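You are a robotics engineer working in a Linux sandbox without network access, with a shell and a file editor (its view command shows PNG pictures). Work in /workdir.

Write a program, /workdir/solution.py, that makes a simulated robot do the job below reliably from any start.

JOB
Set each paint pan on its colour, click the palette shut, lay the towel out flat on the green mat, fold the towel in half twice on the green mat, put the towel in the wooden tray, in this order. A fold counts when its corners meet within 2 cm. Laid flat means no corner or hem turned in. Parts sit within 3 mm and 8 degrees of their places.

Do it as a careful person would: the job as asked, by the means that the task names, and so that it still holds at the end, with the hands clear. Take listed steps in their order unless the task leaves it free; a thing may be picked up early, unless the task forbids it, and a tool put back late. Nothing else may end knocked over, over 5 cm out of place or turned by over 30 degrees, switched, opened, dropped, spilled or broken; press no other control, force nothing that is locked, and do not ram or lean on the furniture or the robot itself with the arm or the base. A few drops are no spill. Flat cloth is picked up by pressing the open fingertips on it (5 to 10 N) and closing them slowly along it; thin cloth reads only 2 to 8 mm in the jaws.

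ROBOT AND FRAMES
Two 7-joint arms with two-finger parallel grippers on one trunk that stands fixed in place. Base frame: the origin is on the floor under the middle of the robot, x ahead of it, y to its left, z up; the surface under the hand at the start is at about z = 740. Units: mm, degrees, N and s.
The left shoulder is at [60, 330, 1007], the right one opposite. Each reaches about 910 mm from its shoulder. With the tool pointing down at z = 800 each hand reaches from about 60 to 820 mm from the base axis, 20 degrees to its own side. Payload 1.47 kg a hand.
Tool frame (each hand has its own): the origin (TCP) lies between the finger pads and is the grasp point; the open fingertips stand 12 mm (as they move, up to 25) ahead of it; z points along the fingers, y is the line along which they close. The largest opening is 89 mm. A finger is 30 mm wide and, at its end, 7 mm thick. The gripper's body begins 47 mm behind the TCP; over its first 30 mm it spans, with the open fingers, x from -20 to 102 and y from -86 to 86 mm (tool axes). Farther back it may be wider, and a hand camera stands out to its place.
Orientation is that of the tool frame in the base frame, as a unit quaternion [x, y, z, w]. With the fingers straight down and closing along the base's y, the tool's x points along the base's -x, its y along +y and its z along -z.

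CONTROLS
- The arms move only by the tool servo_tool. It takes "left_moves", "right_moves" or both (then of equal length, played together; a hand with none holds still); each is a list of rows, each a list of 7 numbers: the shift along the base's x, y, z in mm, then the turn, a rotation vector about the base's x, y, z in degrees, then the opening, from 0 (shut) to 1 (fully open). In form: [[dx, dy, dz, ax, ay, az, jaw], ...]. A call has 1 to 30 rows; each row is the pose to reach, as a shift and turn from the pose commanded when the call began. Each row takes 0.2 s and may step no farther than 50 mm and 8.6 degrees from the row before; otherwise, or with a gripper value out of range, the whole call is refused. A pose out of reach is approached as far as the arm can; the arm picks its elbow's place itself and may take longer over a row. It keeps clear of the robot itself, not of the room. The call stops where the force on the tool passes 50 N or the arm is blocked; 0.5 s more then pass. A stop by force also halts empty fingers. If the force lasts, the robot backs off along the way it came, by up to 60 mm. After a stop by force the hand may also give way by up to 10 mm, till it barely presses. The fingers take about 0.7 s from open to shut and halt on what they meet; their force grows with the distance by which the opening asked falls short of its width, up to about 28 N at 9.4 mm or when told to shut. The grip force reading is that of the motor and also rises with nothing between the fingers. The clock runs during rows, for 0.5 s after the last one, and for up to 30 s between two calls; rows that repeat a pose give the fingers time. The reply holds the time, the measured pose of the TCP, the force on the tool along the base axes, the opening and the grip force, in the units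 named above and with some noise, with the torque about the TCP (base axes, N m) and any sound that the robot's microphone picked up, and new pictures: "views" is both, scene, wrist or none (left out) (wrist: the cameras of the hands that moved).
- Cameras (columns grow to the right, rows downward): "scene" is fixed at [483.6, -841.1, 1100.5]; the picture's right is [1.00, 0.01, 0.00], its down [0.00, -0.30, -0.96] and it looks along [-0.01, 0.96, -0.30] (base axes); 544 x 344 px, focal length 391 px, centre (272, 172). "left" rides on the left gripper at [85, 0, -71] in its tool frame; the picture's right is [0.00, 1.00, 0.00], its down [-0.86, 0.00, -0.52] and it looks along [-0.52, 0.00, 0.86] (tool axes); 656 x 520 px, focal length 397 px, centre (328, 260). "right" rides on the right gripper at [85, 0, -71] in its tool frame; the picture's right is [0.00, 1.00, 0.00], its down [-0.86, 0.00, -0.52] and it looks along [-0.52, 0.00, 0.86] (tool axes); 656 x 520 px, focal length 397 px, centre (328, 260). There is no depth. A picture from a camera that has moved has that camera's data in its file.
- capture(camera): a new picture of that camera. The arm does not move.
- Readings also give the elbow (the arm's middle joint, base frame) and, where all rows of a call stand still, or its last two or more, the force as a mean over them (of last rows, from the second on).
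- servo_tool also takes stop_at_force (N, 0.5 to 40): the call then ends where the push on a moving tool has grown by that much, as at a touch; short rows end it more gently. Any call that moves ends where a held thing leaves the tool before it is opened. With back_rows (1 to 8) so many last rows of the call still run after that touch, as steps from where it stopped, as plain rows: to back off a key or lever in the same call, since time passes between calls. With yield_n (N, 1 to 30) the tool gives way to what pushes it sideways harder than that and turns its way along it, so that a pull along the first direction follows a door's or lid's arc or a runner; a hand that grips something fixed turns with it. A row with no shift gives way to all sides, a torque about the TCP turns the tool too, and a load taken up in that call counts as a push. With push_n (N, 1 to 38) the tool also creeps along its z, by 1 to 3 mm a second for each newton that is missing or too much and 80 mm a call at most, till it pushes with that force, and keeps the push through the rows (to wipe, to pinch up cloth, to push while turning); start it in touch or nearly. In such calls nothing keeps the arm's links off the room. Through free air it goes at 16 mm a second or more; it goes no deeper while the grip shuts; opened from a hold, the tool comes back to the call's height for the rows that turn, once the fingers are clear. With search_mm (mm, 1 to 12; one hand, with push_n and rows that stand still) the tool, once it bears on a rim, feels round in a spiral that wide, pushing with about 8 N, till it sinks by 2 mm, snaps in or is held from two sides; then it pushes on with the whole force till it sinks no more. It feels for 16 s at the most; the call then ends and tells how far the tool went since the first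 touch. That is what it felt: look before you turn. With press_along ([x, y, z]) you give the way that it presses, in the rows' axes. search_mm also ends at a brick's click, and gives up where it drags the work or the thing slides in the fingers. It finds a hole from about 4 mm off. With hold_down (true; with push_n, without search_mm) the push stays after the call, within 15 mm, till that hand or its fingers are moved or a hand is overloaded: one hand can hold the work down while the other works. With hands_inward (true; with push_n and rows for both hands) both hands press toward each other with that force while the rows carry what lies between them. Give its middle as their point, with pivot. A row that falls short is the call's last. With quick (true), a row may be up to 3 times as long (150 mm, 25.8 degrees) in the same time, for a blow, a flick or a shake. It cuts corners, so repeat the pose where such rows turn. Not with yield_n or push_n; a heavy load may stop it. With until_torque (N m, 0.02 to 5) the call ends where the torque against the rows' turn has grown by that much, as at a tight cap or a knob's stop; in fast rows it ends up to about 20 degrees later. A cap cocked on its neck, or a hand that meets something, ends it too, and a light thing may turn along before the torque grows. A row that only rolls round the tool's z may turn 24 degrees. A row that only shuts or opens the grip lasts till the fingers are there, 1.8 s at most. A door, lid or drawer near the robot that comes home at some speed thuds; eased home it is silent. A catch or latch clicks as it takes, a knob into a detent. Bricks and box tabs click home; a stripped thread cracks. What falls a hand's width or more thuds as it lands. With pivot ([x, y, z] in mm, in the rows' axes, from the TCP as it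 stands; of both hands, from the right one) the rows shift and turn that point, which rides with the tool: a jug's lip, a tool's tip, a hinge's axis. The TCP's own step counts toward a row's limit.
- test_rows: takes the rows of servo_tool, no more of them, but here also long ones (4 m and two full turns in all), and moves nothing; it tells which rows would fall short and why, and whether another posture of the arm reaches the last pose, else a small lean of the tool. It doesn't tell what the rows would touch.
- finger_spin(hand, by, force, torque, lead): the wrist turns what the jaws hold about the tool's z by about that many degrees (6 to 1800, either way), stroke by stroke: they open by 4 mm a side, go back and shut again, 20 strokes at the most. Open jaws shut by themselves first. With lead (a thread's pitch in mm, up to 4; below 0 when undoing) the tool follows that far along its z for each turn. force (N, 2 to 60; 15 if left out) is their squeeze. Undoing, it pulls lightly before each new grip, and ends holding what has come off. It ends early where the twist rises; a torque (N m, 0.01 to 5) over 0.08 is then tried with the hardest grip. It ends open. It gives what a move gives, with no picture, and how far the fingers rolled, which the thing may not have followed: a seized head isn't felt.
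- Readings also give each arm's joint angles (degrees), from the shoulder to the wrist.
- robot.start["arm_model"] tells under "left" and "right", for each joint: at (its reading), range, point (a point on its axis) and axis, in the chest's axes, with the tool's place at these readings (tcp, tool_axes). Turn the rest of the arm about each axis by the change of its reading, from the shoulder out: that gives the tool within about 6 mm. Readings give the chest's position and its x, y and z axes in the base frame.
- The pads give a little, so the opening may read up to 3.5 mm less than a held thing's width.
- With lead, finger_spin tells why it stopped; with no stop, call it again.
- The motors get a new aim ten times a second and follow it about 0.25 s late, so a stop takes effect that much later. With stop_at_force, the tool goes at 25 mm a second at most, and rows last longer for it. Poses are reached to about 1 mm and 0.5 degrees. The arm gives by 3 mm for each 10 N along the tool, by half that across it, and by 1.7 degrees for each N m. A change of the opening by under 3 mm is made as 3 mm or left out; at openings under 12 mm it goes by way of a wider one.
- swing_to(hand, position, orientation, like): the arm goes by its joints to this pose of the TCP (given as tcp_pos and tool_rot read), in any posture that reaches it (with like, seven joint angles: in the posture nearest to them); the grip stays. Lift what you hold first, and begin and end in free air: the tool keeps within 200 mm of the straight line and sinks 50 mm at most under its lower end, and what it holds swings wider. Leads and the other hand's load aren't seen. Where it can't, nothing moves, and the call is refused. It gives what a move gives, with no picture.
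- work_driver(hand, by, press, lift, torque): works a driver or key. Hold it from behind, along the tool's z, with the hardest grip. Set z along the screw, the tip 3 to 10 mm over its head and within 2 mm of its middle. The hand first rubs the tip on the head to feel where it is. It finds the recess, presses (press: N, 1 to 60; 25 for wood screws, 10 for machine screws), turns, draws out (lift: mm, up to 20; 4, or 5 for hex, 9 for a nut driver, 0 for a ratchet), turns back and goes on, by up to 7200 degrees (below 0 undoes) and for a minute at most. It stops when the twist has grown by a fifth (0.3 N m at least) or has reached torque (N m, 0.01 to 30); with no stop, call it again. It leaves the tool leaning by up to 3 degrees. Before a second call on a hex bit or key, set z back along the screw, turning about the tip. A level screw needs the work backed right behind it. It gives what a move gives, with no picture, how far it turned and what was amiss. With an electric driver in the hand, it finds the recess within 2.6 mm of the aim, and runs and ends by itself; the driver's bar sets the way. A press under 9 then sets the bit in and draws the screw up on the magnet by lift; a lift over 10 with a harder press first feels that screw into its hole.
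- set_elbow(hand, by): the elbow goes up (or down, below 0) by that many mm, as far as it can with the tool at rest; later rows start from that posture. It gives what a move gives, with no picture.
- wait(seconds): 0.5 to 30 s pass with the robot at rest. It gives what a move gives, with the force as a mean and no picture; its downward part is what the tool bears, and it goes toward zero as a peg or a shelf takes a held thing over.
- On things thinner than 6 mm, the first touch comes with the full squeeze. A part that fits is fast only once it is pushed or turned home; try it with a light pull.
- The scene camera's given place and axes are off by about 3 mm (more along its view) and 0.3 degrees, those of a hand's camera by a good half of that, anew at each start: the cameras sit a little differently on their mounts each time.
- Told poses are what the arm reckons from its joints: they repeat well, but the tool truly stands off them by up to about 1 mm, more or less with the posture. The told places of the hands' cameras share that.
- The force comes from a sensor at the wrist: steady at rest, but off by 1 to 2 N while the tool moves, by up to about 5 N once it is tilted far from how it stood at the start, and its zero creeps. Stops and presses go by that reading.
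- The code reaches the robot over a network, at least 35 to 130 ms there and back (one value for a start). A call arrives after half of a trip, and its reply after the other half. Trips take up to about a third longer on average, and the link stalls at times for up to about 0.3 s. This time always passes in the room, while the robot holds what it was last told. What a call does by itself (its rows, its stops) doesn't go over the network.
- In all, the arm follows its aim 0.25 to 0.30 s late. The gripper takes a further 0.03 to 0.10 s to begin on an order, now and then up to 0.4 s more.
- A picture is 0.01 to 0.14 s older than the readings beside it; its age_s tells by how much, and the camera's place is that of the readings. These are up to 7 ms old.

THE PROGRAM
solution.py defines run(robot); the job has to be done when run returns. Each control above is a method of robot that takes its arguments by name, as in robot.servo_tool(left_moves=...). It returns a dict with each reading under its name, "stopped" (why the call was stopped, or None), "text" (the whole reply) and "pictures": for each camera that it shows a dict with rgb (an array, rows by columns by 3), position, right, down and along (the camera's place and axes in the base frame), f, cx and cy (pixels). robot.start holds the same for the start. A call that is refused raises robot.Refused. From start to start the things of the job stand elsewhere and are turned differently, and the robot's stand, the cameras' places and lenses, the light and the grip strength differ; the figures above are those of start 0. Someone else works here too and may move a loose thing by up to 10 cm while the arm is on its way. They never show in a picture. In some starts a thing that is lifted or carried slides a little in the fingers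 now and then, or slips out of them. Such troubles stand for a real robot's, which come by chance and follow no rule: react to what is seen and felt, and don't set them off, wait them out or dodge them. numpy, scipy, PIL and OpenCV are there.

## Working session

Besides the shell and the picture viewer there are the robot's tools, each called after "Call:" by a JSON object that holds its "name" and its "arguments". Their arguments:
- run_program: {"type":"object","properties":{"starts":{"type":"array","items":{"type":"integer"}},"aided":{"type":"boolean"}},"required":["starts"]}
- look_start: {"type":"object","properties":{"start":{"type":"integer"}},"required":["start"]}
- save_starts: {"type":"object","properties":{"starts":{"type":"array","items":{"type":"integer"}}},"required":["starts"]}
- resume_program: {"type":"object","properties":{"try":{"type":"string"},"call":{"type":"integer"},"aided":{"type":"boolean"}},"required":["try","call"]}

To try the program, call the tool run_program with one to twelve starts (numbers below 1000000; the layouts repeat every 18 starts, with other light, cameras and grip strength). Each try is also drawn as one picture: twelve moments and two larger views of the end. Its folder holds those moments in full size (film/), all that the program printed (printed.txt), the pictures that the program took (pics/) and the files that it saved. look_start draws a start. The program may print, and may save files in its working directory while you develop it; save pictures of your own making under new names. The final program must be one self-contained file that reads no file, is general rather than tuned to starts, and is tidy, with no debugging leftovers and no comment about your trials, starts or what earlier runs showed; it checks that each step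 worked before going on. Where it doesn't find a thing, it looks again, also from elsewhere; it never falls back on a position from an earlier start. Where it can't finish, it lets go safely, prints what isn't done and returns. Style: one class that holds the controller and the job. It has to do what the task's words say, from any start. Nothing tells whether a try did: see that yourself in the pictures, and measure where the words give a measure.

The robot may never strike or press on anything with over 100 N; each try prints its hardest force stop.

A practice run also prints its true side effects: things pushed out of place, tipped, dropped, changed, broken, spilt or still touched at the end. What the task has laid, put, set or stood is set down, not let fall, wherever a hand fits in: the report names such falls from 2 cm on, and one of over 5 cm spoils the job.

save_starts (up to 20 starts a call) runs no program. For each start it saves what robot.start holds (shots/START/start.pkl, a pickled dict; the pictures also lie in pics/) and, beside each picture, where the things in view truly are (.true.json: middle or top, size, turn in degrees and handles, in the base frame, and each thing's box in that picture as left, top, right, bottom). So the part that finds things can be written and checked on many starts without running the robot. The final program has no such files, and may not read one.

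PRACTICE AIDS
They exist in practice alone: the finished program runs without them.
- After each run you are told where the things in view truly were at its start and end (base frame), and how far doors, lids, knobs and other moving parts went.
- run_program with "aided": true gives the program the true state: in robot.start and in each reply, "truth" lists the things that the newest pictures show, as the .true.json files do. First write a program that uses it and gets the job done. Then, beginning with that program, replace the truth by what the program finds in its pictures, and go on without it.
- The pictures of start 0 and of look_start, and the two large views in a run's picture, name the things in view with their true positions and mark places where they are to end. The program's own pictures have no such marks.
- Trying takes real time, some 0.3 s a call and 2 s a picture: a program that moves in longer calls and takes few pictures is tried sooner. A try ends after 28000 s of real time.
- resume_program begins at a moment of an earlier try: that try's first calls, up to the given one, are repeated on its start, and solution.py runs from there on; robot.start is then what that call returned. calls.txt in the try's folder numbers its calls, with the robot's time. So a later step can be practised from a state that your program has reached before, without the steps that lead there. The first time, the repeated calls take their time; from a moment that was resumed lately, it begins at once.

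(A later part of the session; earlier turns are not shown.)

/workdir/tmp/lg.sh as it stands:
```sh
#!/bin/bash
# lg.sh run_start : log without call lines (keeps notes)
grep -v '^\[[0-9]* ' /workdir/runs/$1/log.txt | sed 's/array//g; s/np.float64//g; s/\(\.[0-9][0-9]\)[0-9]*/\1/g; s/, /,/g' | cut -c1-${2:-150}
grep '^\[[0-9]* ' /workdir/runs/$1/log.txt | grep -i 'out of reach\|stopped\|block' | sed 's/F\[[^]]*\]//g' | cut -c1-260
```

Call:
{"name": "run_program", "arguments": {"starts": [19,24,32,35], "aided": true}}

```text
start 19: the program ran to its end; ended at 391 s after 190 calls; force stops 1, the hardest at 50 N; side effects: none; picture: runs/082_start19/film.png
truly, at the start (base frame, mm): pocket palette middle [517.0, -116.0, 747.0], turned -96.0 degrees; paint pan middle [602.0, -155.0, 747.0], turned -149.0 degrees; paint pan middle [668.0, -66.0, 747.0], turned -131.0 degrees; paint pan middle [719.0, -211.0, 747.0], turned -93.0 degrees; paint pan middle [567.0, -265.0, 747.0], turned -78.0 degrees; paint pan middle [587.0, -88.0, 747.0], turned -101.0 degrees; paint pan middle [641.0, -229.0, 747.0], turned -9.0 degrees; paint pan middle [656.0, -133.0, 747.0], turned -54.0 degrees; palette lid middle [590.0, -335.0, 750.0], turned 2.0 degrees; towel middle [825.0, -130.0, 758.0], its own corners [[837.0, -93.0, 751.0], [905.0, -208.0, 741.0], [840.0, -149.0, 783.0], [743.0, -10.0, 743.0]], 27% lying open; green mat top [540.0, 255.0, 742.0], turned 90.0 degrees; cloth tray top [368.0, -200.0, 745.0], turned -90.0 degrees; wooden tray middle [368.0, -200.0, 752.0], turned -90.0 degrees
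truly, at the end (base frame, mm): pocket palette middle [521.0, -116.0, 747.0], turned -96.0 degrees; palette lid middle [521.0, -117.0, 756.0], turned 85.0 degrees; towel middle [369.0, -194.0, 749.0], its own corners [[302.0, -99.0, 749.0], [299.0, -99.0, 748.0], [298.0, -100.0, 746.0], [302.0, -99.0, 760.0]], 25% lying open; green mat top [540.0, 255.0, 742.0], turned 90.0 degrees; cloth tray top [368.0, -200.0, 745.0], turned -90.0 degrees; wooden tray middle [368.0, -200.0, 752.0], turned -90.0 degrees; fabric stamp middle [292.0, 615.0, 766.0], turned -76.0 degrees; fabric stamp middle [292.0, 680.0, 766.0], turned -83.0 degrees; stamp holder middle [375.0, 715.0, 750.0], turned -90.0 degrees; folded t-shirt middle [560.0, 712.0, 771.0], turned -89.0 degrees; folded t-shirt middle [568.0, 717.0, 750.0], turned -91.0 degrees
89 PANS [126, 97, 134, 174, 65, 256]
105 LID [126, 97, 134, 174, 65, 256]
117 TIP [566. 301. 775.] L 437 tw 0 [217, 94, 193, 315, 116, 404]
119 BITE left 2.0 [217, 94, 193, 315, 116, 404]
125 TRI right top right [(194, 10, 93, 369), (184, -5, 99, 264)] [240, 271, 375, 300, 123, 408]
134 TIP [522. 100. 775.] L 462 tw 0 [173, 287, 376, 198, 145, 477]
136 BITE right 1.2 [173, 287, 376, 198, 145, 477]
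144 TRI right top right [(215, 9, 94, 370), (177, -7, 101, 257)] [292, 262, 372, 349, 120, 476]
158 HEM 355.97 [295, 262, 380, 322, 120, 476]
161 sides [372. 281. 397. 247.] 41 [215, 219, 345, 397, 414, 443]
164 sides [391. 293. 395. 293.] 7 [288, 290, 385, 398, 481, 493]
164 FLAT [288, 290, 385, 398, 481, 493]
180 FOLDED [16, 3, 5, 18, 7, 16]
184 CREASE 4.8 27.1 [16, 3, 5, 18, 7, 16]
190 DONE [11, 2, 3, 15, 5, 12]

start 24: the program ran to its end; ended at 466 s after 218 calls; force stops 0; side effects: none; picture: runs/082_start24/film.png
truly, at the start (base frame, mm): pocket palette middle [519.0, -202.0, 745.0], turned -94.0 degrees; paint pan middle [681.0, -111.0, 747.0], turned -98.0 degrees; paint pan middle [676.0, -174.0, 747.0], turned -177.0 degrees; paint pan middle [582.0, -236.0, 747.0], turned -87.0 degrees; paint pan middle [595.0, -278.0, 747.0], turned -79.0 degrees; paint pan middle [698.0, -384.0, 747.0], turned 176.0 degrees; paint pan middle [659.0, -254.0, 747.0], turned -102.0 degrees; paint pan middle [587.0, -129.0, 747.0], turned 77.0 degrees; palette lid middle [576.0, -361.0, 750.0], turned -6.0 degrees; towel middle [833.0, -211.0, 757.0], its own corners [[824.0, -201.0, 741.0], [899.0, -304.0, 741.0], [858.0, -235.0, 783.0], [747.0, -96.0, 741.0]], 25% lying open; green mat top [540.0, 205.0, 742.0], turned 90.0 degrees; cloth tray top [368.0, -250.0, 745.0], turned -90.0 degrees; wooden tray middle [368.0, -250.0, 752.0], turned -90.0 degrees
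truly, at the end (base frame, mm): pocket palette middle [523.0, -202.0, 745.0], turned -95.0 degrees; palette lid middle [523.0, -202.0, 756.0], turned 85.0 degrees; towel middle [363.0, -241.0, 748.0], its own corners [[290.0, -149.0, 753.0], [293.0, -149.0, 746.0], [292.0, -150.0, 747.0], [294.0, -146.0, 751.0]], 27% lying open; green mat top [540.0, 205.0, 742.0], turned 90.0 degrees; cloth tray top [368.0, -250.0, 745.0], turned -90.0 degrees; wooden tray middle [368.0, -250.0, 752.0], turned -90.0 degrees; fabric stamp middle [292.0, 565.0, 766.0], turned -76.0 degrees; fabric stamp middle [292.0, 630.0, 766.0], turned -83.0 degrees; stamp holder middle [375.0, 665.0, 750.0], turned -90.0 degrees; folded t-shirt middle [559.0, 662.0, 771.0], turned -89.0 degrees; fabric stamp middle [292.0, 695.0, 766.0], turned -87.0 degrees; folded t-shirt middle [568.0, 667.0, 750.0], turned -91.0 degrees; fabric stamp middle [292.0, 760.0, 766.0], turned -99.0 degrees
97 PANS [130, 91, 127, 183, 64, 258]
113 LID [130, 91, 127, 183, 64, 258]
125 TIP [579. 191. 766.] L 438 tw 0 [209, 144, 223, 331, 154, 412]
127 BITE left 2.1 [209, 144, 223, 331, 154, 412]
133 TRI right top right [(162, 7, 103, 304)] [228, 157, 253, 282, 100, 417]
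141 TIP [483. 167. 770.] L 441 tw 0 [113, 259, 368, 223, 139, 463]
143 BITE right 2.4 [113, 259, 368, 223, 139, 463]
150 TRI right top left [(204, -10, 97, 256)] [83, 256, 377, 377, 302, 458]
156 TIP [485. 131. 770.] L 457 tw 0 [109, 260, 367, 206, 109, 464]
158 BITE right 1.2 [109, 260, 367, 206, 109, 464]
166 TRI left top left [(181, 11, 96, 236), (210, -12, 97, 388)] [231, 267, 370, 385, 180, 458]
180 HEM 355.01 [229, 273, 335, 382, 160, 449]
184 sides [364. 275. 399. 293.] 40 [242, 225, 391, 341, 398, 466]
187 sides [395. 281. 393. 298.] 14 [243, 291, 387, 390, 452, 489]
190 sides [395. 293. 393. 296.] 4 [293, 294, 393, 392, 488, 492]
190 FLAT [293, 294, 393, 392, 488, 492]
207 FOLDED [5, 2, 7, 7, 6, 6]
211 CREASE 4.5 27.6 [5, 2, 7, 7, 6, 6]
218 DONE [5, 2, 8, 6, 6, 6]

start 32: the program ran to its end; ended at 394 s after 196 calls; force stops 0; side effects: none; picture: runs/082_start32/film.png
truly, at the start (base frame, mm): pocket palette middle [518.0, -255.0, 745.0], turned -90.0 degrees; paint pan middle [538.0, -437.0, 747.0], turned -94.0 degrees; paint pan middle [679.0, -160.0, 747.0], turned -93.0 degrees; paint pan middle [651.0, -273.0, 747.0], turned 43.0 degrees; paint pan middle [595.0, -305.0, 747.0], turned -64.0 degrees; paint pan middle [597.0, -245.0, 747.0], turned -77.0 degrees; paint pan middle [629.0, -179.0, 747.0], turned -51.0 degrees; paint pan middle [639.0, -361.0, 747.0], turned 148.0 degrees; palette lid middle [676.0, -438.0, 750.0], turned -176.0 degrees; towel middle [804.0, -269.0, 758.0], its own corners [[811.0, -219.0, 754.0], [871.0, -366.0, 741.0], [807.0, -297.0, 772.0], [712.0, -159.0, 741.0]], 26% lying open; green mat top [540.0, 155.0, 742.0], turned 90.0 degrees; cloth tray top [368.0, -300.0, 745.0],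 turned -90.0 degrees; wooden tray middle [368.0, -300.0, 752.0], turned -90.0 degrees
truly, at the end (base frame, mm): pocket palette middle [520.0, -255.0, 745.0], turned -90.0 degrees; palette lid middle [520.0, -255.0, 755.0], turned -90.0 degrees; towel middle [364.0, -291.0, 748.0], its own corners [[297.0, -200.0, 750.0], [294.0, -194.0, 748.0], [296.0, -196.0, 746.0], [297.0, -198.0, 754.0]], 27% lying open; green mat top [540.0, 155.0, 742.0], turned 90.0 degrees; cloth tray top [368.0, -300.0, 745.0], turned -90.0 degrees; fabric stamp middle [292.0, 515.0, 766.0], turned -76.0 degrees; wooden tray middle [368.0, -300.0, 752.0], turned -90.0 degrees; stamp holder middle [375.0, 615.0, 750.0], turned -90.0 degrees; fabric stamp middle [292.0, 580.0, 766.0], turned -83.0 degrees; folded t-shirt middle [560.0, 612.0, 771.0], turned -89.0 degrees; fabric stamp middle [292.0, 645.0, 766.0], turned -87.0 degrees; folded t-shirt middle [568.0, 617.0, 750.0], turned -91.0 degrees; fabric stamp middle [292.0, 710.0, 766.0], turned -99.0 degrees
93 PANS [116, 98, 159, 172, 81, 261]
109 LID [116, 98, 159, 172, 81, 261]
122 TIP [531. 140. 766.] L 427 tw 0 [222, 153, 230, 341, 126, 424]
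124 BITE left 1.6 [222, 153, 230, 341, 126, 424]
131 TRI right top right [(171, 64, 123, 366), (127, -30, 133, 197)] [196, 205, 349, 283, 151, 417]
138 TIP [474. 113. 769.] L 461 tw 0 [96, 220, 375, 239, 161, 455]
140 BITE right 1.9 [96, 220, 375, 239, 161, 455]
148 TRI right top right [(200, 12, 98, 378)] [293, 210, 387, 344, 177, 481]
164 HEM 334.28 [287, 209, 380, 309, 176, 475]
167 sides [388. 287. 397. 201.] 57 [222, 223, 310, 395, 376, 450]
170 sides [387. 293. 399. 292.] 6 [291, 294, 384, 397, 481, 494]
170 FLAT [291, 294, 384, 397, 481, 494]
186 FOLDED [6, 4, 8, 10, 7, 10]
190 CREASE 3.8 27.5 [6, 4, 8, 10, 7, 10]
196 DONE [4, 3, 7, 8, 6, 8]

start 35: the program ran to its end; ended at 445 s after 225 calls; force stops 0; side effects: none; picture: runs/082_start35/film.png
truly, at the start (base frame, mm): pocket palette middle [465.0, -10.0, 745.0], turned -90.0 degrees; paint pan middle [554.0, 90.0, 747.0], turned 70.0 degrees; paint pan middle [619.0, 84.0, 747.0], turned -86.0 degrees; paint pan middle [592.0, -210.0, 747.0], turned -66.0 degrees; paint pan middle [634.0, -33.0, 747.0], turned 32.0 degrees; paint pan middle [531.0, 22.0, 747.0], turned 47.0 degrees; paint pan middle [610.0, 27.0, 747.0], turned -96.0 degrees; paint pan middle [581.0, -72.0, 747.0], turned -79.0 degrees; palette lid middle [562.0, -146.0, 750.0], turned 2.0 degrees; towel middle [758.0, 4.0, 759.0], its own corners [[744.0, 9.0, 741.0], [821.0, -92.0, 742.0], [775.0, -38.0, 787.0], [681.0, 112.0, 743.0]], 26% lying open; green mat top [490.0, 405.0, 742.0], turned 90.0 degrees; cloth tray top [318.0, -50.0, 745.0], turned -90.0 degrees; wooden tray middle [318.0, -50.0, 752.0], turned -90.0 degrees
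truly, at the end (base frame, mm): pocket palette middle [467.0, -13.0, 745.0], turned -91.0 degrees; palette lid middle [467.0, -13.0, 755.0], turned 88.0 degrees; towel middle [311.0, -44.0, 748.0], its own corners [[241.0, 49.0, 759.0], [241.0, 50.0, 748.0], [240.0, 50.0, 746.0], [241.0, 48.0, 760.0]], 26% lying open; green mat top [490.0, 405.0, 742.0], turned 90.0 degrees; cloth tray top [318.0, -50.0, 745.0], turned -90.0 degrees; wooden tray middle [318.0, -50.0, 752.0], turned -90.0 degrees; folded t-shirt middle [510.0, 862.0, 771.0], turned -89.0 degrees; fabric stamp middle [242.0, 765.0, 766.0], turned -76.0 degrees; stamp holder middle [325.0, 865.0, 750.0], turned -90.0 degrees; folded t-shirt middle [518.0, 867.0, 750.0], turned -91.0 degrees; fabric stamp middle [242.0, 830.0, 766.0], turned -83.0 degrees
143 PANS [121, 84, 127, 182, 73, 247]
159 LID [121, 84, 127, 182, 73, 247]
172 TIP [585. 333. 762.] L 461 tw 0 [238, 167, 196, 314, 107, 416]
174 BITE left 1.6 [238, 167, 196, 314, 107, 416]
179 TRI right top right [(211, -9, 95, 265), (218, 2, 98, 335)] [250, 273, 330, 317, 84, 436]
187 HEM 287.03 [250, 273, 330, 317, 84, 436]
191 sides [370. 270. 362. 298.] 31 [241, 292, 302, 376, 416, 440]
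195 sides [389. 295. 398. 295.] 41 [257, 297, 385, 386, 489, 459]
198 sides [391. 297. 395. 295.] 3 [292, 297, 390, 392, 491, 488]
198 FLAT [292, 297, 390, 392, 491, 488]
214 FOLDED [2, 1, 12, 15, 13, 14]
218 CREASE 4.8 27.4 [2, 1, 12, 15, 13, 14]
225 DONE [1, 2, 11, 14, 13, 12]
```

```bash
cd /workdir; tmp/lg.sh 082_start19 170 | grep -v 'TOWEL\|stereo\|NOTE\|stretch\|^near\|^well\|^held\|^seat (0,0)' | head -50; echo; tmp/lg.sh 082_start35 170 | grep -v 'TOWEL\|stereo\|NOTE\|stretch' | head -90
```

```text
palette [ 516.8 -117.3   84.4] 0.7
palette [ 518.2 -118.6   84.4] 0.64
sunk {'left': 0.0,'right': (4.0)}
marks [[66.0,66.0,69.0],[92.0,151.0,100.0],[79.0,117.0,192.0],[139.0,103.0,183.0],[216.0,93.0,89.0],[253.0,159.0,87.0],[254.0,228.0,97.0]] [255. 255. 255.]
[-0.4 -0.5 -0.4 -0.5 -0.4 -0.3 -0.5] 7
[-0.4 -0.5 -0.4 -0.5 -0.4 -0.3 -0.5] 7
seat (1.3,0) 5.9
seat (-1.3,0) 5.7
seat (0,1.4) 5.7
seat (0,-1.4) 5.7
seat (2.6,0) 5.3
seat (-2.6,0) 5.6
seat (2,1.8) -0.1
seat (1.3,0) -0.1
palette [ 519.5 -119.2   84.1] 0.83
lid [ 591.4 -336.2    1.7] [ 591.4 -337.9    1.7] 0.62
lid near [ 590.1 -337.8    1.7] 0.67
lid top 1.62
heap [750.43  -11.17] [740.03  -3.38] -14.20
PINCH 46 [('right',2.8)]
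top side right 54.17
top side right 51.13
corner right [411. 174.] [1.   0.09] [(([409.09,190.50]),([0.99,0.10]),(95.35))]
PINCH 46 [('right',2.4)]
smooth {'left': ([501.,369.]),'right': ([558., 38.])} [705.         182.45] -21.04 7583
PINCH 46 [('left',2.8),('right',2.8)]
far corner [539. 372.] 264.02 12.63
packet 45.0 205.06 154.14 30463
tray [ 369.59 -202.18   90.        ]
in tray 24640 [-96.39 -63.31] [87.60 72.68]
[25 servo t=49.1 +1.8 real 3] r 513.2 -160.4 777.9 84.2 0.2 -0 30  g27 q[15,20,4,125,-3,34,-61] stopped in row 4 (right hand): the force on the tool changed by as muc
[34 servo t=62.0 +1.2 real 2] r 516.9 -134.6 783.8 84.1 0 0 30  g26 q[14,21,8,122,-5,36,-57] stopped in row 4 (right hand): the force on the tool changed by as muc
[36 servo t=64.5 +1.3 real 2] r 517.9 -133.3 784.1 84.1 0 0 30  g27 q[15,21,8,121,-5,36,-57] stopped in row 4 (right hand): the force on the tool changed by as muc
[38 servo t=67.0 +1.2 real 2] r 517.1 -135.1 783.9 84.1 0 0 30  g27 q[14,21,8,122,-5,36,-57] stopped in row 4 (right hand): the force on the tool changed by as muc
[40 servo t=69.5 +1.2 real 2] r 516.2 -135 783.9 84.1 0 0 30  g28 q[14,21,8,122,-5,36,-57] stopped in row 4 (right hand): the force on the tool changed by as muc
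[42 servo t=72.1 +1.3 real 3] r 518.6 -134.7 783.9 84.1 0 0 30  g27 q[14,21,8,121,-5,36,-57] stopped in row 4 (right hand): the force on the tool changed by as muc
[44 servo t=74.6 +1.3 real 2] r 517.6 -131.7 783.5 84.1 0 0 30  g27 q[14,21,8,121,-5,36,-56] stopped in row 4 (right hand): the force on the tool changed by as muc
[46 servo t=77.3 +1.5 real 3] r 517.4 -137.3 783.8 84.3 -0.2 0 30  g27 q[14,21,8,122,-5,36,-57] stopped in row 4 (right hand): the force on the tool changed by as muc
[57 servo t=93.4 +1.7 real 4] r 517.5 -113 778.3 84.1 0.2 -0.2 30  g27 q[16,23,9,120,-6,36,-53] stopped in row 4 (right hand): the force on the tool changed by as muc
[66 servo t=105.6 +1.7 real 3] r 521 -88.9 779.5 83.4 -0.2 -0.1 30  g27 q[17,25,10,116,-7,38,-50] stopped in row 4 (right hand): the force on the tool changed by as muc
[75 servo t=120.7 +1.4 real 2] r 524.1 -65 783.5 84.8 0.3 0.1 30  g27 q[16,27,13,113,-10,39,-48] stopped in row 4 (right hand): the force on the tool changed by as muc
[77 servo t=123.7 +1.8 real 3] r 523.4 -64.5 778.9 84.3 -0.3 -0.1 30  g27 q[16,28,13,112,-10,40,-47] stopped in row 4 (right hand): the force on the tool changed by as muc
[86 servo t=138.2 +1.6 real 2] r 526.9 -42.9 779 84.2 0.1 0.2 30  g27 q[17,30,14,109,-11,40,-44] stopped in row 4 (right hand): the force on the tool changed by as muc
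[103 servo t=164.8 +1.8 real 2] r 521.9 -119.2 791.4 83.7 0.3 -0.3 0  g21 q[13,22,11,119,-7,38,-53] stopped in row 6 (right hand): the force on the tool changed by as muc
[142 servo t=256.5 +3.5 real 13] l 660.6 470.7 781.2 89.8 -0.2 0.1 2  g10 q[-15,41,2,89,-2,49,78] r 658.2 -5.4 766.6 -89.9 0.2 0.2 1.2  g27 q[35,56,-10,66,10,58,113] stops so far: 1, the hardest at 50 N stopped in row 14 (right hand): the force on the tool pas

palette [462.9 -10.9  89.9] 0.68
palette [462.8 -11.   89.9] 0.81
sunk {'left': 0.0,'right': (1.0)}
marks [[66.0,67.0,69.0],[93.0,151.0,102.0],[79.0,118.0,191.0],[136.0,101.0,179.0],[208.0,92.0,88.0],[241.0,155.0,87.0],[242.0,219.0,99.0]] [252. 250. 250.]
[-0.4 -0.4 -0.4 -0.4 -0.3 -0.2  0. ] 7
[-0.4 -0.4 -0.4 -0.4 -0.3 -0.2  0. ] 7
near 0 [ 591.7 -211.4  114.1] 0.71 [50. 50. 52.]
held [461.8 -79.9  90.3] 0.68 palette [464.4 -11.5  90. ] 0.7 [-0.2  0.1 -0.1  0.   0. ] [0.5 0.7 0.2 0.  0. ]
seat (0,0) 4.6
seat (1.3,0) 4.4
seat (-1.3,0) 5.4
seat (0,1.4) -0.4
near 1 [632.7 -33.2  32.4] 0.66 [ 84. 147.  94.]
held [463.6 -58.4  91.2] 0.6 palette [463.8 -11.8  89.7] 0.76 [-6.1 -0.  -0.1  0.   0. ] [-6.4  0.6  1.   0.   0. ]
seat (0,0) -0.6
near 2 [554.5  88.8  69.4] 0.63 [ 73. 128. 223.]
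held [463.3 -35.3  89.3] 0.61 palette [464.  -11.8  89.4] 0.75 [-6.6  0.4  0.2  0.   0. ] [-7.6  0.6  0.2  0.   0. ]
seat (0,0) 4.0
seat (1.3,0) 4.6
seat (-1.3,0) -0.2
near 3 [581.4 -72.9 100.2] 0.68 [126.  86. 173.]
MISHAP the fingers do not hold it
palette [462.3 -11.5  89.2] 0.79
well 0 [-0.7 -0.4 -0.7] 0.58 [58. 59. 62.] 0.2
well 1 [-0.9 -0.5 -0.1] 0.61 [ 96. 169. 107.] 0.0
well 2 [-0.1 -1.   0.5] 0.56 [ 78. 129. 218.] 0.0
well 3 [ 0.5 -0.5  0.8] 0.24 [140. 105. 183.] 0.0
[-0.4 -0.3 -0.4 -0.2] 4
[-0.4 -0.3 -0.4 -0.2] 4
near 3 [560.5 -20.5  68.9] 0.64 [148. 102. 202.]
held [460.5 -10.2  89.7] 0.57 palette [463.7 -13.5  89.1] 0.72 [-6.1 -0.3 -0.   0.   0. ] [-5.1  0.7  0.6  0.   0. ]
seat (0,0) 5.3
seat (1.3,0) 4.5
seat (-1.3,0) 4.4
seat (0,1.4) 5.4
seat (0,-1.4) 4.3
seat (2.6,0) 5.5
seat (-2.6,0) 5.4
seat (2,1.8) 5.4
seat (2,-1.8) 5.5
seat (-2,1.8) 5.5
seat (-2,-1.8) 4.8
MISHAP it does not go in
palette [462.5 -14.6  88.3] 0.8
well 0 [-0.7  0.3 -1. ] 0.54 [61. 61. 65.] 0.2
well 1 [-0.7 -0.1 -0.5] 0.6 [ 99. 173. 110.] 0.0
well 2 [-0.1 -0.8  0. ] 0.52 [ 80. 132. 224.] 0.0
well 3 [ 0.3 -0.2  1.6] 0.25 [141. 108. 186.] 0.1
[-0.4 -0.3 -0.4 -0. ] 4
[-0.4 -0.3 -0.4 -0. ] 4
near 3 [560.3 -20.5  68.9] 0.66 [129.  88. 176.]
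held [461.2 -13.6  89.7] 0.61 palette [464.1 -14.7  88.3] 0.7 [-5.2 -0.3 -0.1  0.   0. ] [-3.5  0.5  1.   0.   0. ]
seat (0,0) -0.1
near 4 [529.4  19.7  46.6] 0.59 [231.  86.  78.]
held [462.7   9.4  87.9] 0.63 palette [463.8 -15.5  88.6] 0.68 [-5.  -0.2  0.   0.   0. ] [-3.5  0.8 -0.7  0.   0. ]
seat (0,0) -0.6
near 5 [609.7  26.7  84.1] 0.63 [250. 152.  60.]
held [462.9  29.5  90.2] 0.57 palette [463.9 -15.9  88.6] 0.68 [-5.9 -0.8 -0.2  0.   0. ] [-6.9  0.6  1.2  0.   0. ]
seat (0,0) -0.1
near 6 [620.7  82.2  93.2] 0.68 [246. 223.  78.]
held [463.   54.6  87.2] 0.53 palette [463.7 -16.6  88.5] 0.6 [-6.3 -0.2  0.3  0.   0. ] [-5.2  2.3 -1.1  0.   0. ]
seat (0,0) 5.9
seat (1.3,0) 6.0
seat (-1.3,0) 6.7
seat (0,1.4) 6.7
seat (0,-1.4) 6.7
seat (2.6,0) 6.1
seat (-2.6,0) 6.4
seat (2,1.8) 0.7
palette [462.5 -15.5  88.5] 0.74
well 0 [-1.1  0.1  1.7] 0.48 [56. 56. 59.] 0.1
well 1 [-0.8 -0.5 -1.1] 0.53 [ 91. 160. 101.] 0.0
well 2 [-0.2 -0.8  0.4] 0.49 [ 73. 122. 206.] 0.1
well 3 [-0.4 -0.4 -0.9] 0.57 [144. 103. 193.] 0.0
well 4 [-0.8 -0.8 -0.1] 0.47 [226.  96.  91.] 0.0
well 5 [-0.2 -1.3 -0.6] 0.55 [253. 177. 107.] 0.1
well 6 [-0.8 -0.6  1.7] 0.56 [254. 244. 137.] 0.2
lid [ 560.2 -146.7    2. ] [ 560.2 -147.2    2. ] 0.66
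lid near [ 558.3 -146.3    1.8] 0.78
held [528.7 -15.8  88.2] 0.75 palette [463.3 -16.1  88.4] 0.74 [-15.1  -0.2  -0.    0.    0. ] [-13.5   0.6  -0.4   0.    0. ]
held [395.7 -12.4  88.4] 0.78 palette [465.1 -16.1  88.6] 0.64 [-15.1  -0.2  -0.    0.    0. ] [-13.3   1.   -0.    0.    0. ]
seat (0,0) 0.3
lid top 1.32
heap [684.66 126.73] [673.53 133.44] -8.46
PINCH 46 [('right',11.2)]
top side right 46.59
corner right [365. 280.] [1.   0.09] [(([407.52,310.29]),([0.96,0.26]),(122.34))]
PINCH 46 [('right',1.9)]
smooth {'left': ([566.92,470.49]),'right': ([551.92,197.49])} [705.         394.49] 70.0 5590
smooth {'left': ([447.92,533.49]),'right': ([447.92,220.49])} [312.         394.49] 53.44 2203
```

View /workdir/runs/082_start35/film.png

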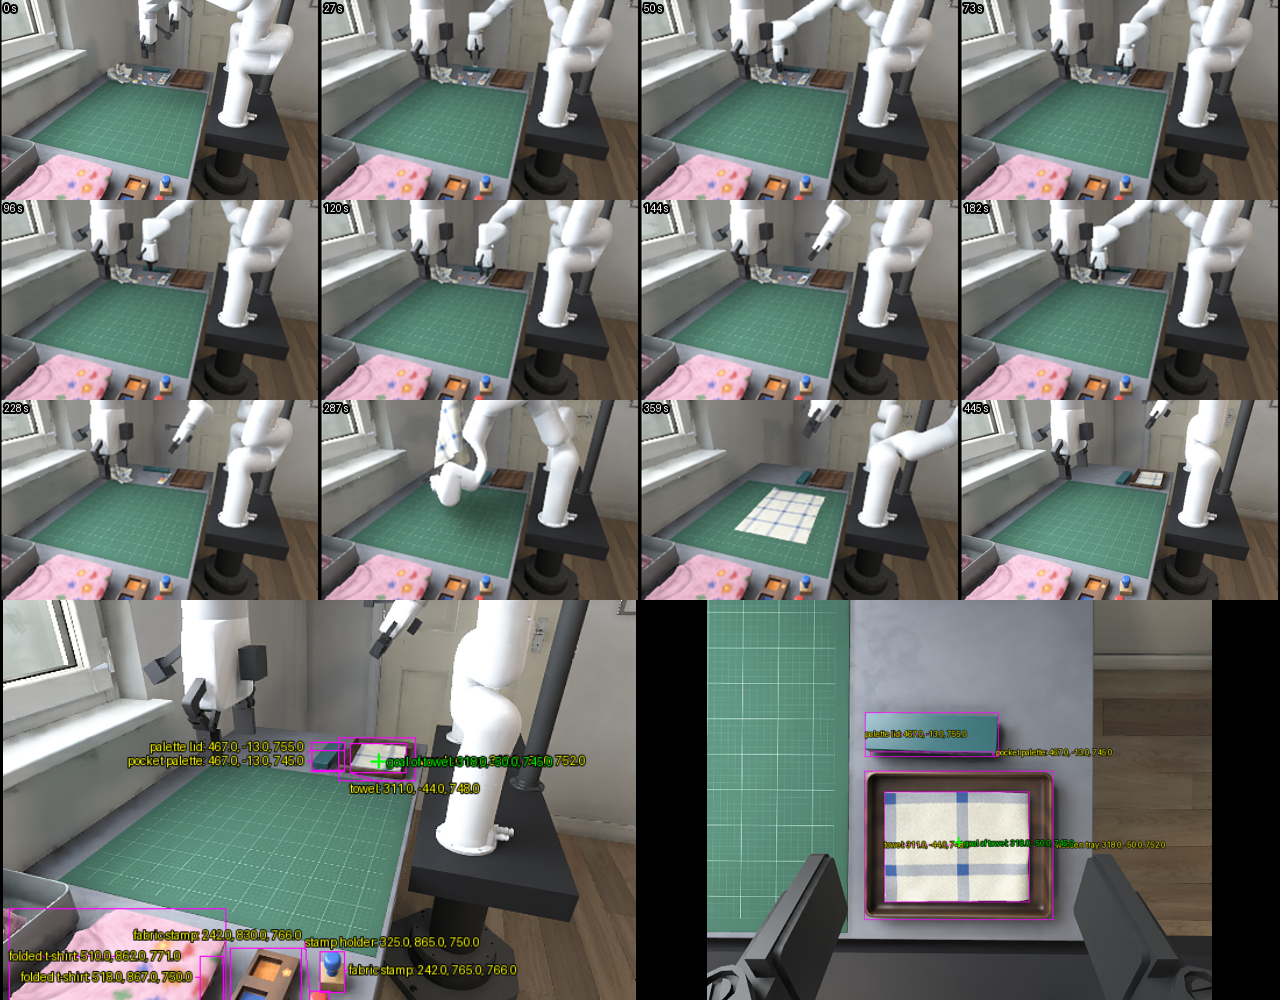

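```bash
cd /workdir && grep '^\[14[0-4] ' runs/082_start19/log.txt | cut -c1-330; grep -n -A12 '^14[12]\b\|^ *14[12]' runs/082_start19/calls.txt | cut -c1-300 | head -8; for s in 19 24 32 35; do grep '^\[[0-9]* ' runs/082_start$s/log.txt | grep -i 'out of reach\|block\|passed\|left the' | sed 's/F\[[^]]*\]//g' | cut -c1-250; done
```

```text
[140 servo t=251.8 +1.3 real 5] l 340.8 458.8 1045.9 89.8 0.1 0.2 2 F[0.1,-0.3,0.2] g10 q[-23,-33,0,134,0,79,65] r 338.2 -6.3 1031.8 -89.8 0.4 0.4 1.2 F[0.0,-0.1,-0.0] g27 q[53,-10,-3,117,0,72,139]
[141 servo t=253.0 +1.2 real 3] l 340.6 470.4 1046 89.8 0.1 0.2 2 F[0.1,-0.6,0.2] g10 q[-24,-32,-1,133,-1,78,64] r 338.2 -6.2 1031.8 -89.8 0.4 0.4 1.2 F[0.0,0.2,-0.0] g26 q[53,-10,-3,117,0,72,139]
[142 servo t=256.5 +3.5 real 13] l 660.6 470.7 781.2 89.8 -0.2 0.1 2 F[1.6,-0.1,0.9] g10 q[-15,41,2,89,-2,49,78] r 658.2 -5.4 766.6 -89.9 0.2 0.2 1.2 F[-1.3,-0.1,1.6] g27 q[35,56,-10,66,10,58,113] stops so far: 1, the hardest at 50 N stopped in row 14 (right hand): the force on the tool passed its limit
[143 servo t=259.1 +2.6 real 9] r 657.7 -5.6 837.9 -90 0.2 0.2 29.6 F[0.0,-0.1,-0.1] g0 q[35,50,-11,63,10,65,113] stops so far: 1, the hardest at 50 N
[144 servo t=262.1 +3.0 real 14] r 502.6 226.5 1040.3 0.1 22.6 1.8 88.8 F[0.5,-0.3,0.0] g0 q[57,40,-1,53,-17,72,60] stops so far: 1, the hardest at 50 N
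141:141 253.0 s servo_tool
142:142 256.5 s servo_tool
143-143 259.1 s servo_tool
144-144 262.1 s servo_tool
145-145 265.1 s servo_tool
146-146 267.1 s servo_tool
147-147 270.5 s servo_tool
148-148 272.5 s servo_tool
[142 servo t=256.5 +3.5 real 13] l 660.6 470.7 781.2 89.8 -0.2 0.1 2  g10 q[-15,41,2,89,-2,49,78] r 658.2 -5.4 766.6 -89.9 0.2 0.2 1.2  g27 q[35,56,-10,66,10,58,113] stops so far: 1, the hardest at 50 N stopped in row 14 (right hand): the force on th
[179 servo t=304.3 +3.0 real 9] r 449.4 288.3 1002.9 7.2 24.4 7.7 88.8  g0 q[61,40,1,60,-21,62,63] right hand out of reach, approached as far as the arm can: row 12 (row
[180 servo t=306.7 +2.4 real 6] r 445.3 292 979.1 11.1 21.6 8.1 73.9  g0 q[37,50,48,59,-56,72,71] right hand out of reach, approached as far as the arm can: row 1 (row 
[181 servo t=308.1 +1.4 real 5] r 445.3 291.9 979.2 11.1 21.6 8.1 13.1  g0 q[37,50,48,59,-55,72,71] right hand out of reach, approached as far as the arm can: row 1 (row 
[182 servo t=309.5 +1.4 real 5] r 444.4 291.5 978.2 11.7 21.7 7.9 16  g0 q[37,50,48,59,-56,72,70] right hand out of reach, approached as far as the arm can: row 1 (row 
```

```bash
cd /workdir && grep '^\[1\(7[5-9]\|8[0-8]\) ' runs/082_start35/log.txt | sed 's/F\[[^]]*\]//g' | cut -c1-260; ls runs/082_start35/ runs/082_start35/film | head -80 | tr '\n' ' '
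```

```text
[175 servo t=292.6 +3.2 real 16] l 414.2 530.4 1097 89.8 0.2 -0.3 1.6  g28 q[1,-15,-26,109,-6,84,66] r 411.4 176.9 1082.1 90.3 0.9 1.5 2.9  g3 q[38,33,30,56,-16,92,-27]
[176 servo t=294.5 +1.9 real 6] l 284.4 579.4 1046.7 89.8 -0 -0.2 1.6  g28 q[-6,-34,-32,129,-17,81,59] r 282.5 137.4 1031.9 90.4 -0.3 -0.2 2.9  g3 q[32,9,34,96,-5,76,-22]
[177 servo t=297.9 +3.4 real 13] l 614.9 577.5 771.1 89.8 -0 -0.3 1.6  g28 q[-3,43,-26,92,23,49,51] r 613.4 139.3 767.6 90.2 2.8 2.8 3.2  g4 q[31,67,20,48,-20,63,-42]
[178 servo t=301.3 +3.4 real 11] r 610.7 135.8 826.5 90.2 3.4 2.9 29.6  g0 q[30,60,20,51,-19,66,-42]
[179 servo t=304.3 +3.0 real 9] r 449.4 288.3 1002.9 7.2 24.4 7.7 88.8  g0 q[61,40,1,60,-21,62,63] right hand out of reach, approached as far as the arm can: row 12 (row
[180 servo t=306.7 +2.4 real 6] r 445.3 292 979.1 11.1 21.6 8.1 73.9  g0 q[37,50,48,59,-56,72,71] right hand out of reach, approached as far as the arm can: row 1 (row 
[181 servo t=308.1 +1.4 real 5] r 445.3 291.9 979.2 11.1 21.6 8.1 13.1  g0 q[37,50,48,59,-55,72,71] right hand out of reach, approached as far as the arm can: row 1 (row 
[182 servo t=309.5 +1.4 real 5] r 444.4 291.5 978.2 11.7 21.7 7.9 16  g0 q[37,50,48,59,-56,72,70] right hand out of reach, approached as far as the arm can: row 1 (row 
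[183 servo t=313.8 +4.3 real 14] r 452.2 315.9 770.3 105.3 -4.5 16.3 46.4  g0 q[33,80,61,44,-52,63,-35]
[184 servo t=316.0 +2.2 real 13] r 452.7 315.8 771.2 105.3 -4.3 16.6 1.9  g28 q[33,80,61,45,-52,62,-35]
[185 servo t=316.9 +0.9 real 6] r 452.1 314 794.8 105.4 -4.5 16.1 1.9  g28 q[33,78,61,45,-51,64,-35]
[186 servo t=318.9 +2.0 real 16] l 554.1 509.7 936.4 134.8 0.1 -0.1 1.6  g28 q[19,16,-43,106,12,61,105] r 551.4 206.1 935.5 135.2 7 6.9 1.9  g28 q[24,63,63,47,-56,81,-70]
[187 servo t=320.9 +2.0 real 14] l 656.9 479.4 1106.5 134.7 1.9 0.4 1.3  g27 q[4,36,-38,48,22,98,111] r 647.1 181 1102 135.4 25.8 22.2 1.9  g28 q[16,55,67,45,-60,67,-76]
[188 servo t=325.1 +4.2 real 22] l 322.1 470.5 768.7 134.7 0.2 -0.2 1.3  g28 q[18,-9,-51,163,-17,23,118] r 323.6 197.2 772.7 135.3 0.4 0.3 1.9  g28 q[15,61,64,94,-61,65,-37]
runs/082_start35/: calls.txt film film.png log.txt pics printed.txt solution.py t02_170.png t03_171.png t04_172.png v01_161.png v05_179.png v06_182.png v07_190.png v08_194.png v09_198.png v10_210.png v11_214.png v12_215.png v13_225.png  runs/082_start35/film: 00_0s.png 01_27s.png 02_50s.png 03_73s.png 04_96s.png 05_120s.png 06_144s.png 07_182s.png 08_228s.png 09_287s.png 10_359s.png 11_445s.png 
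```

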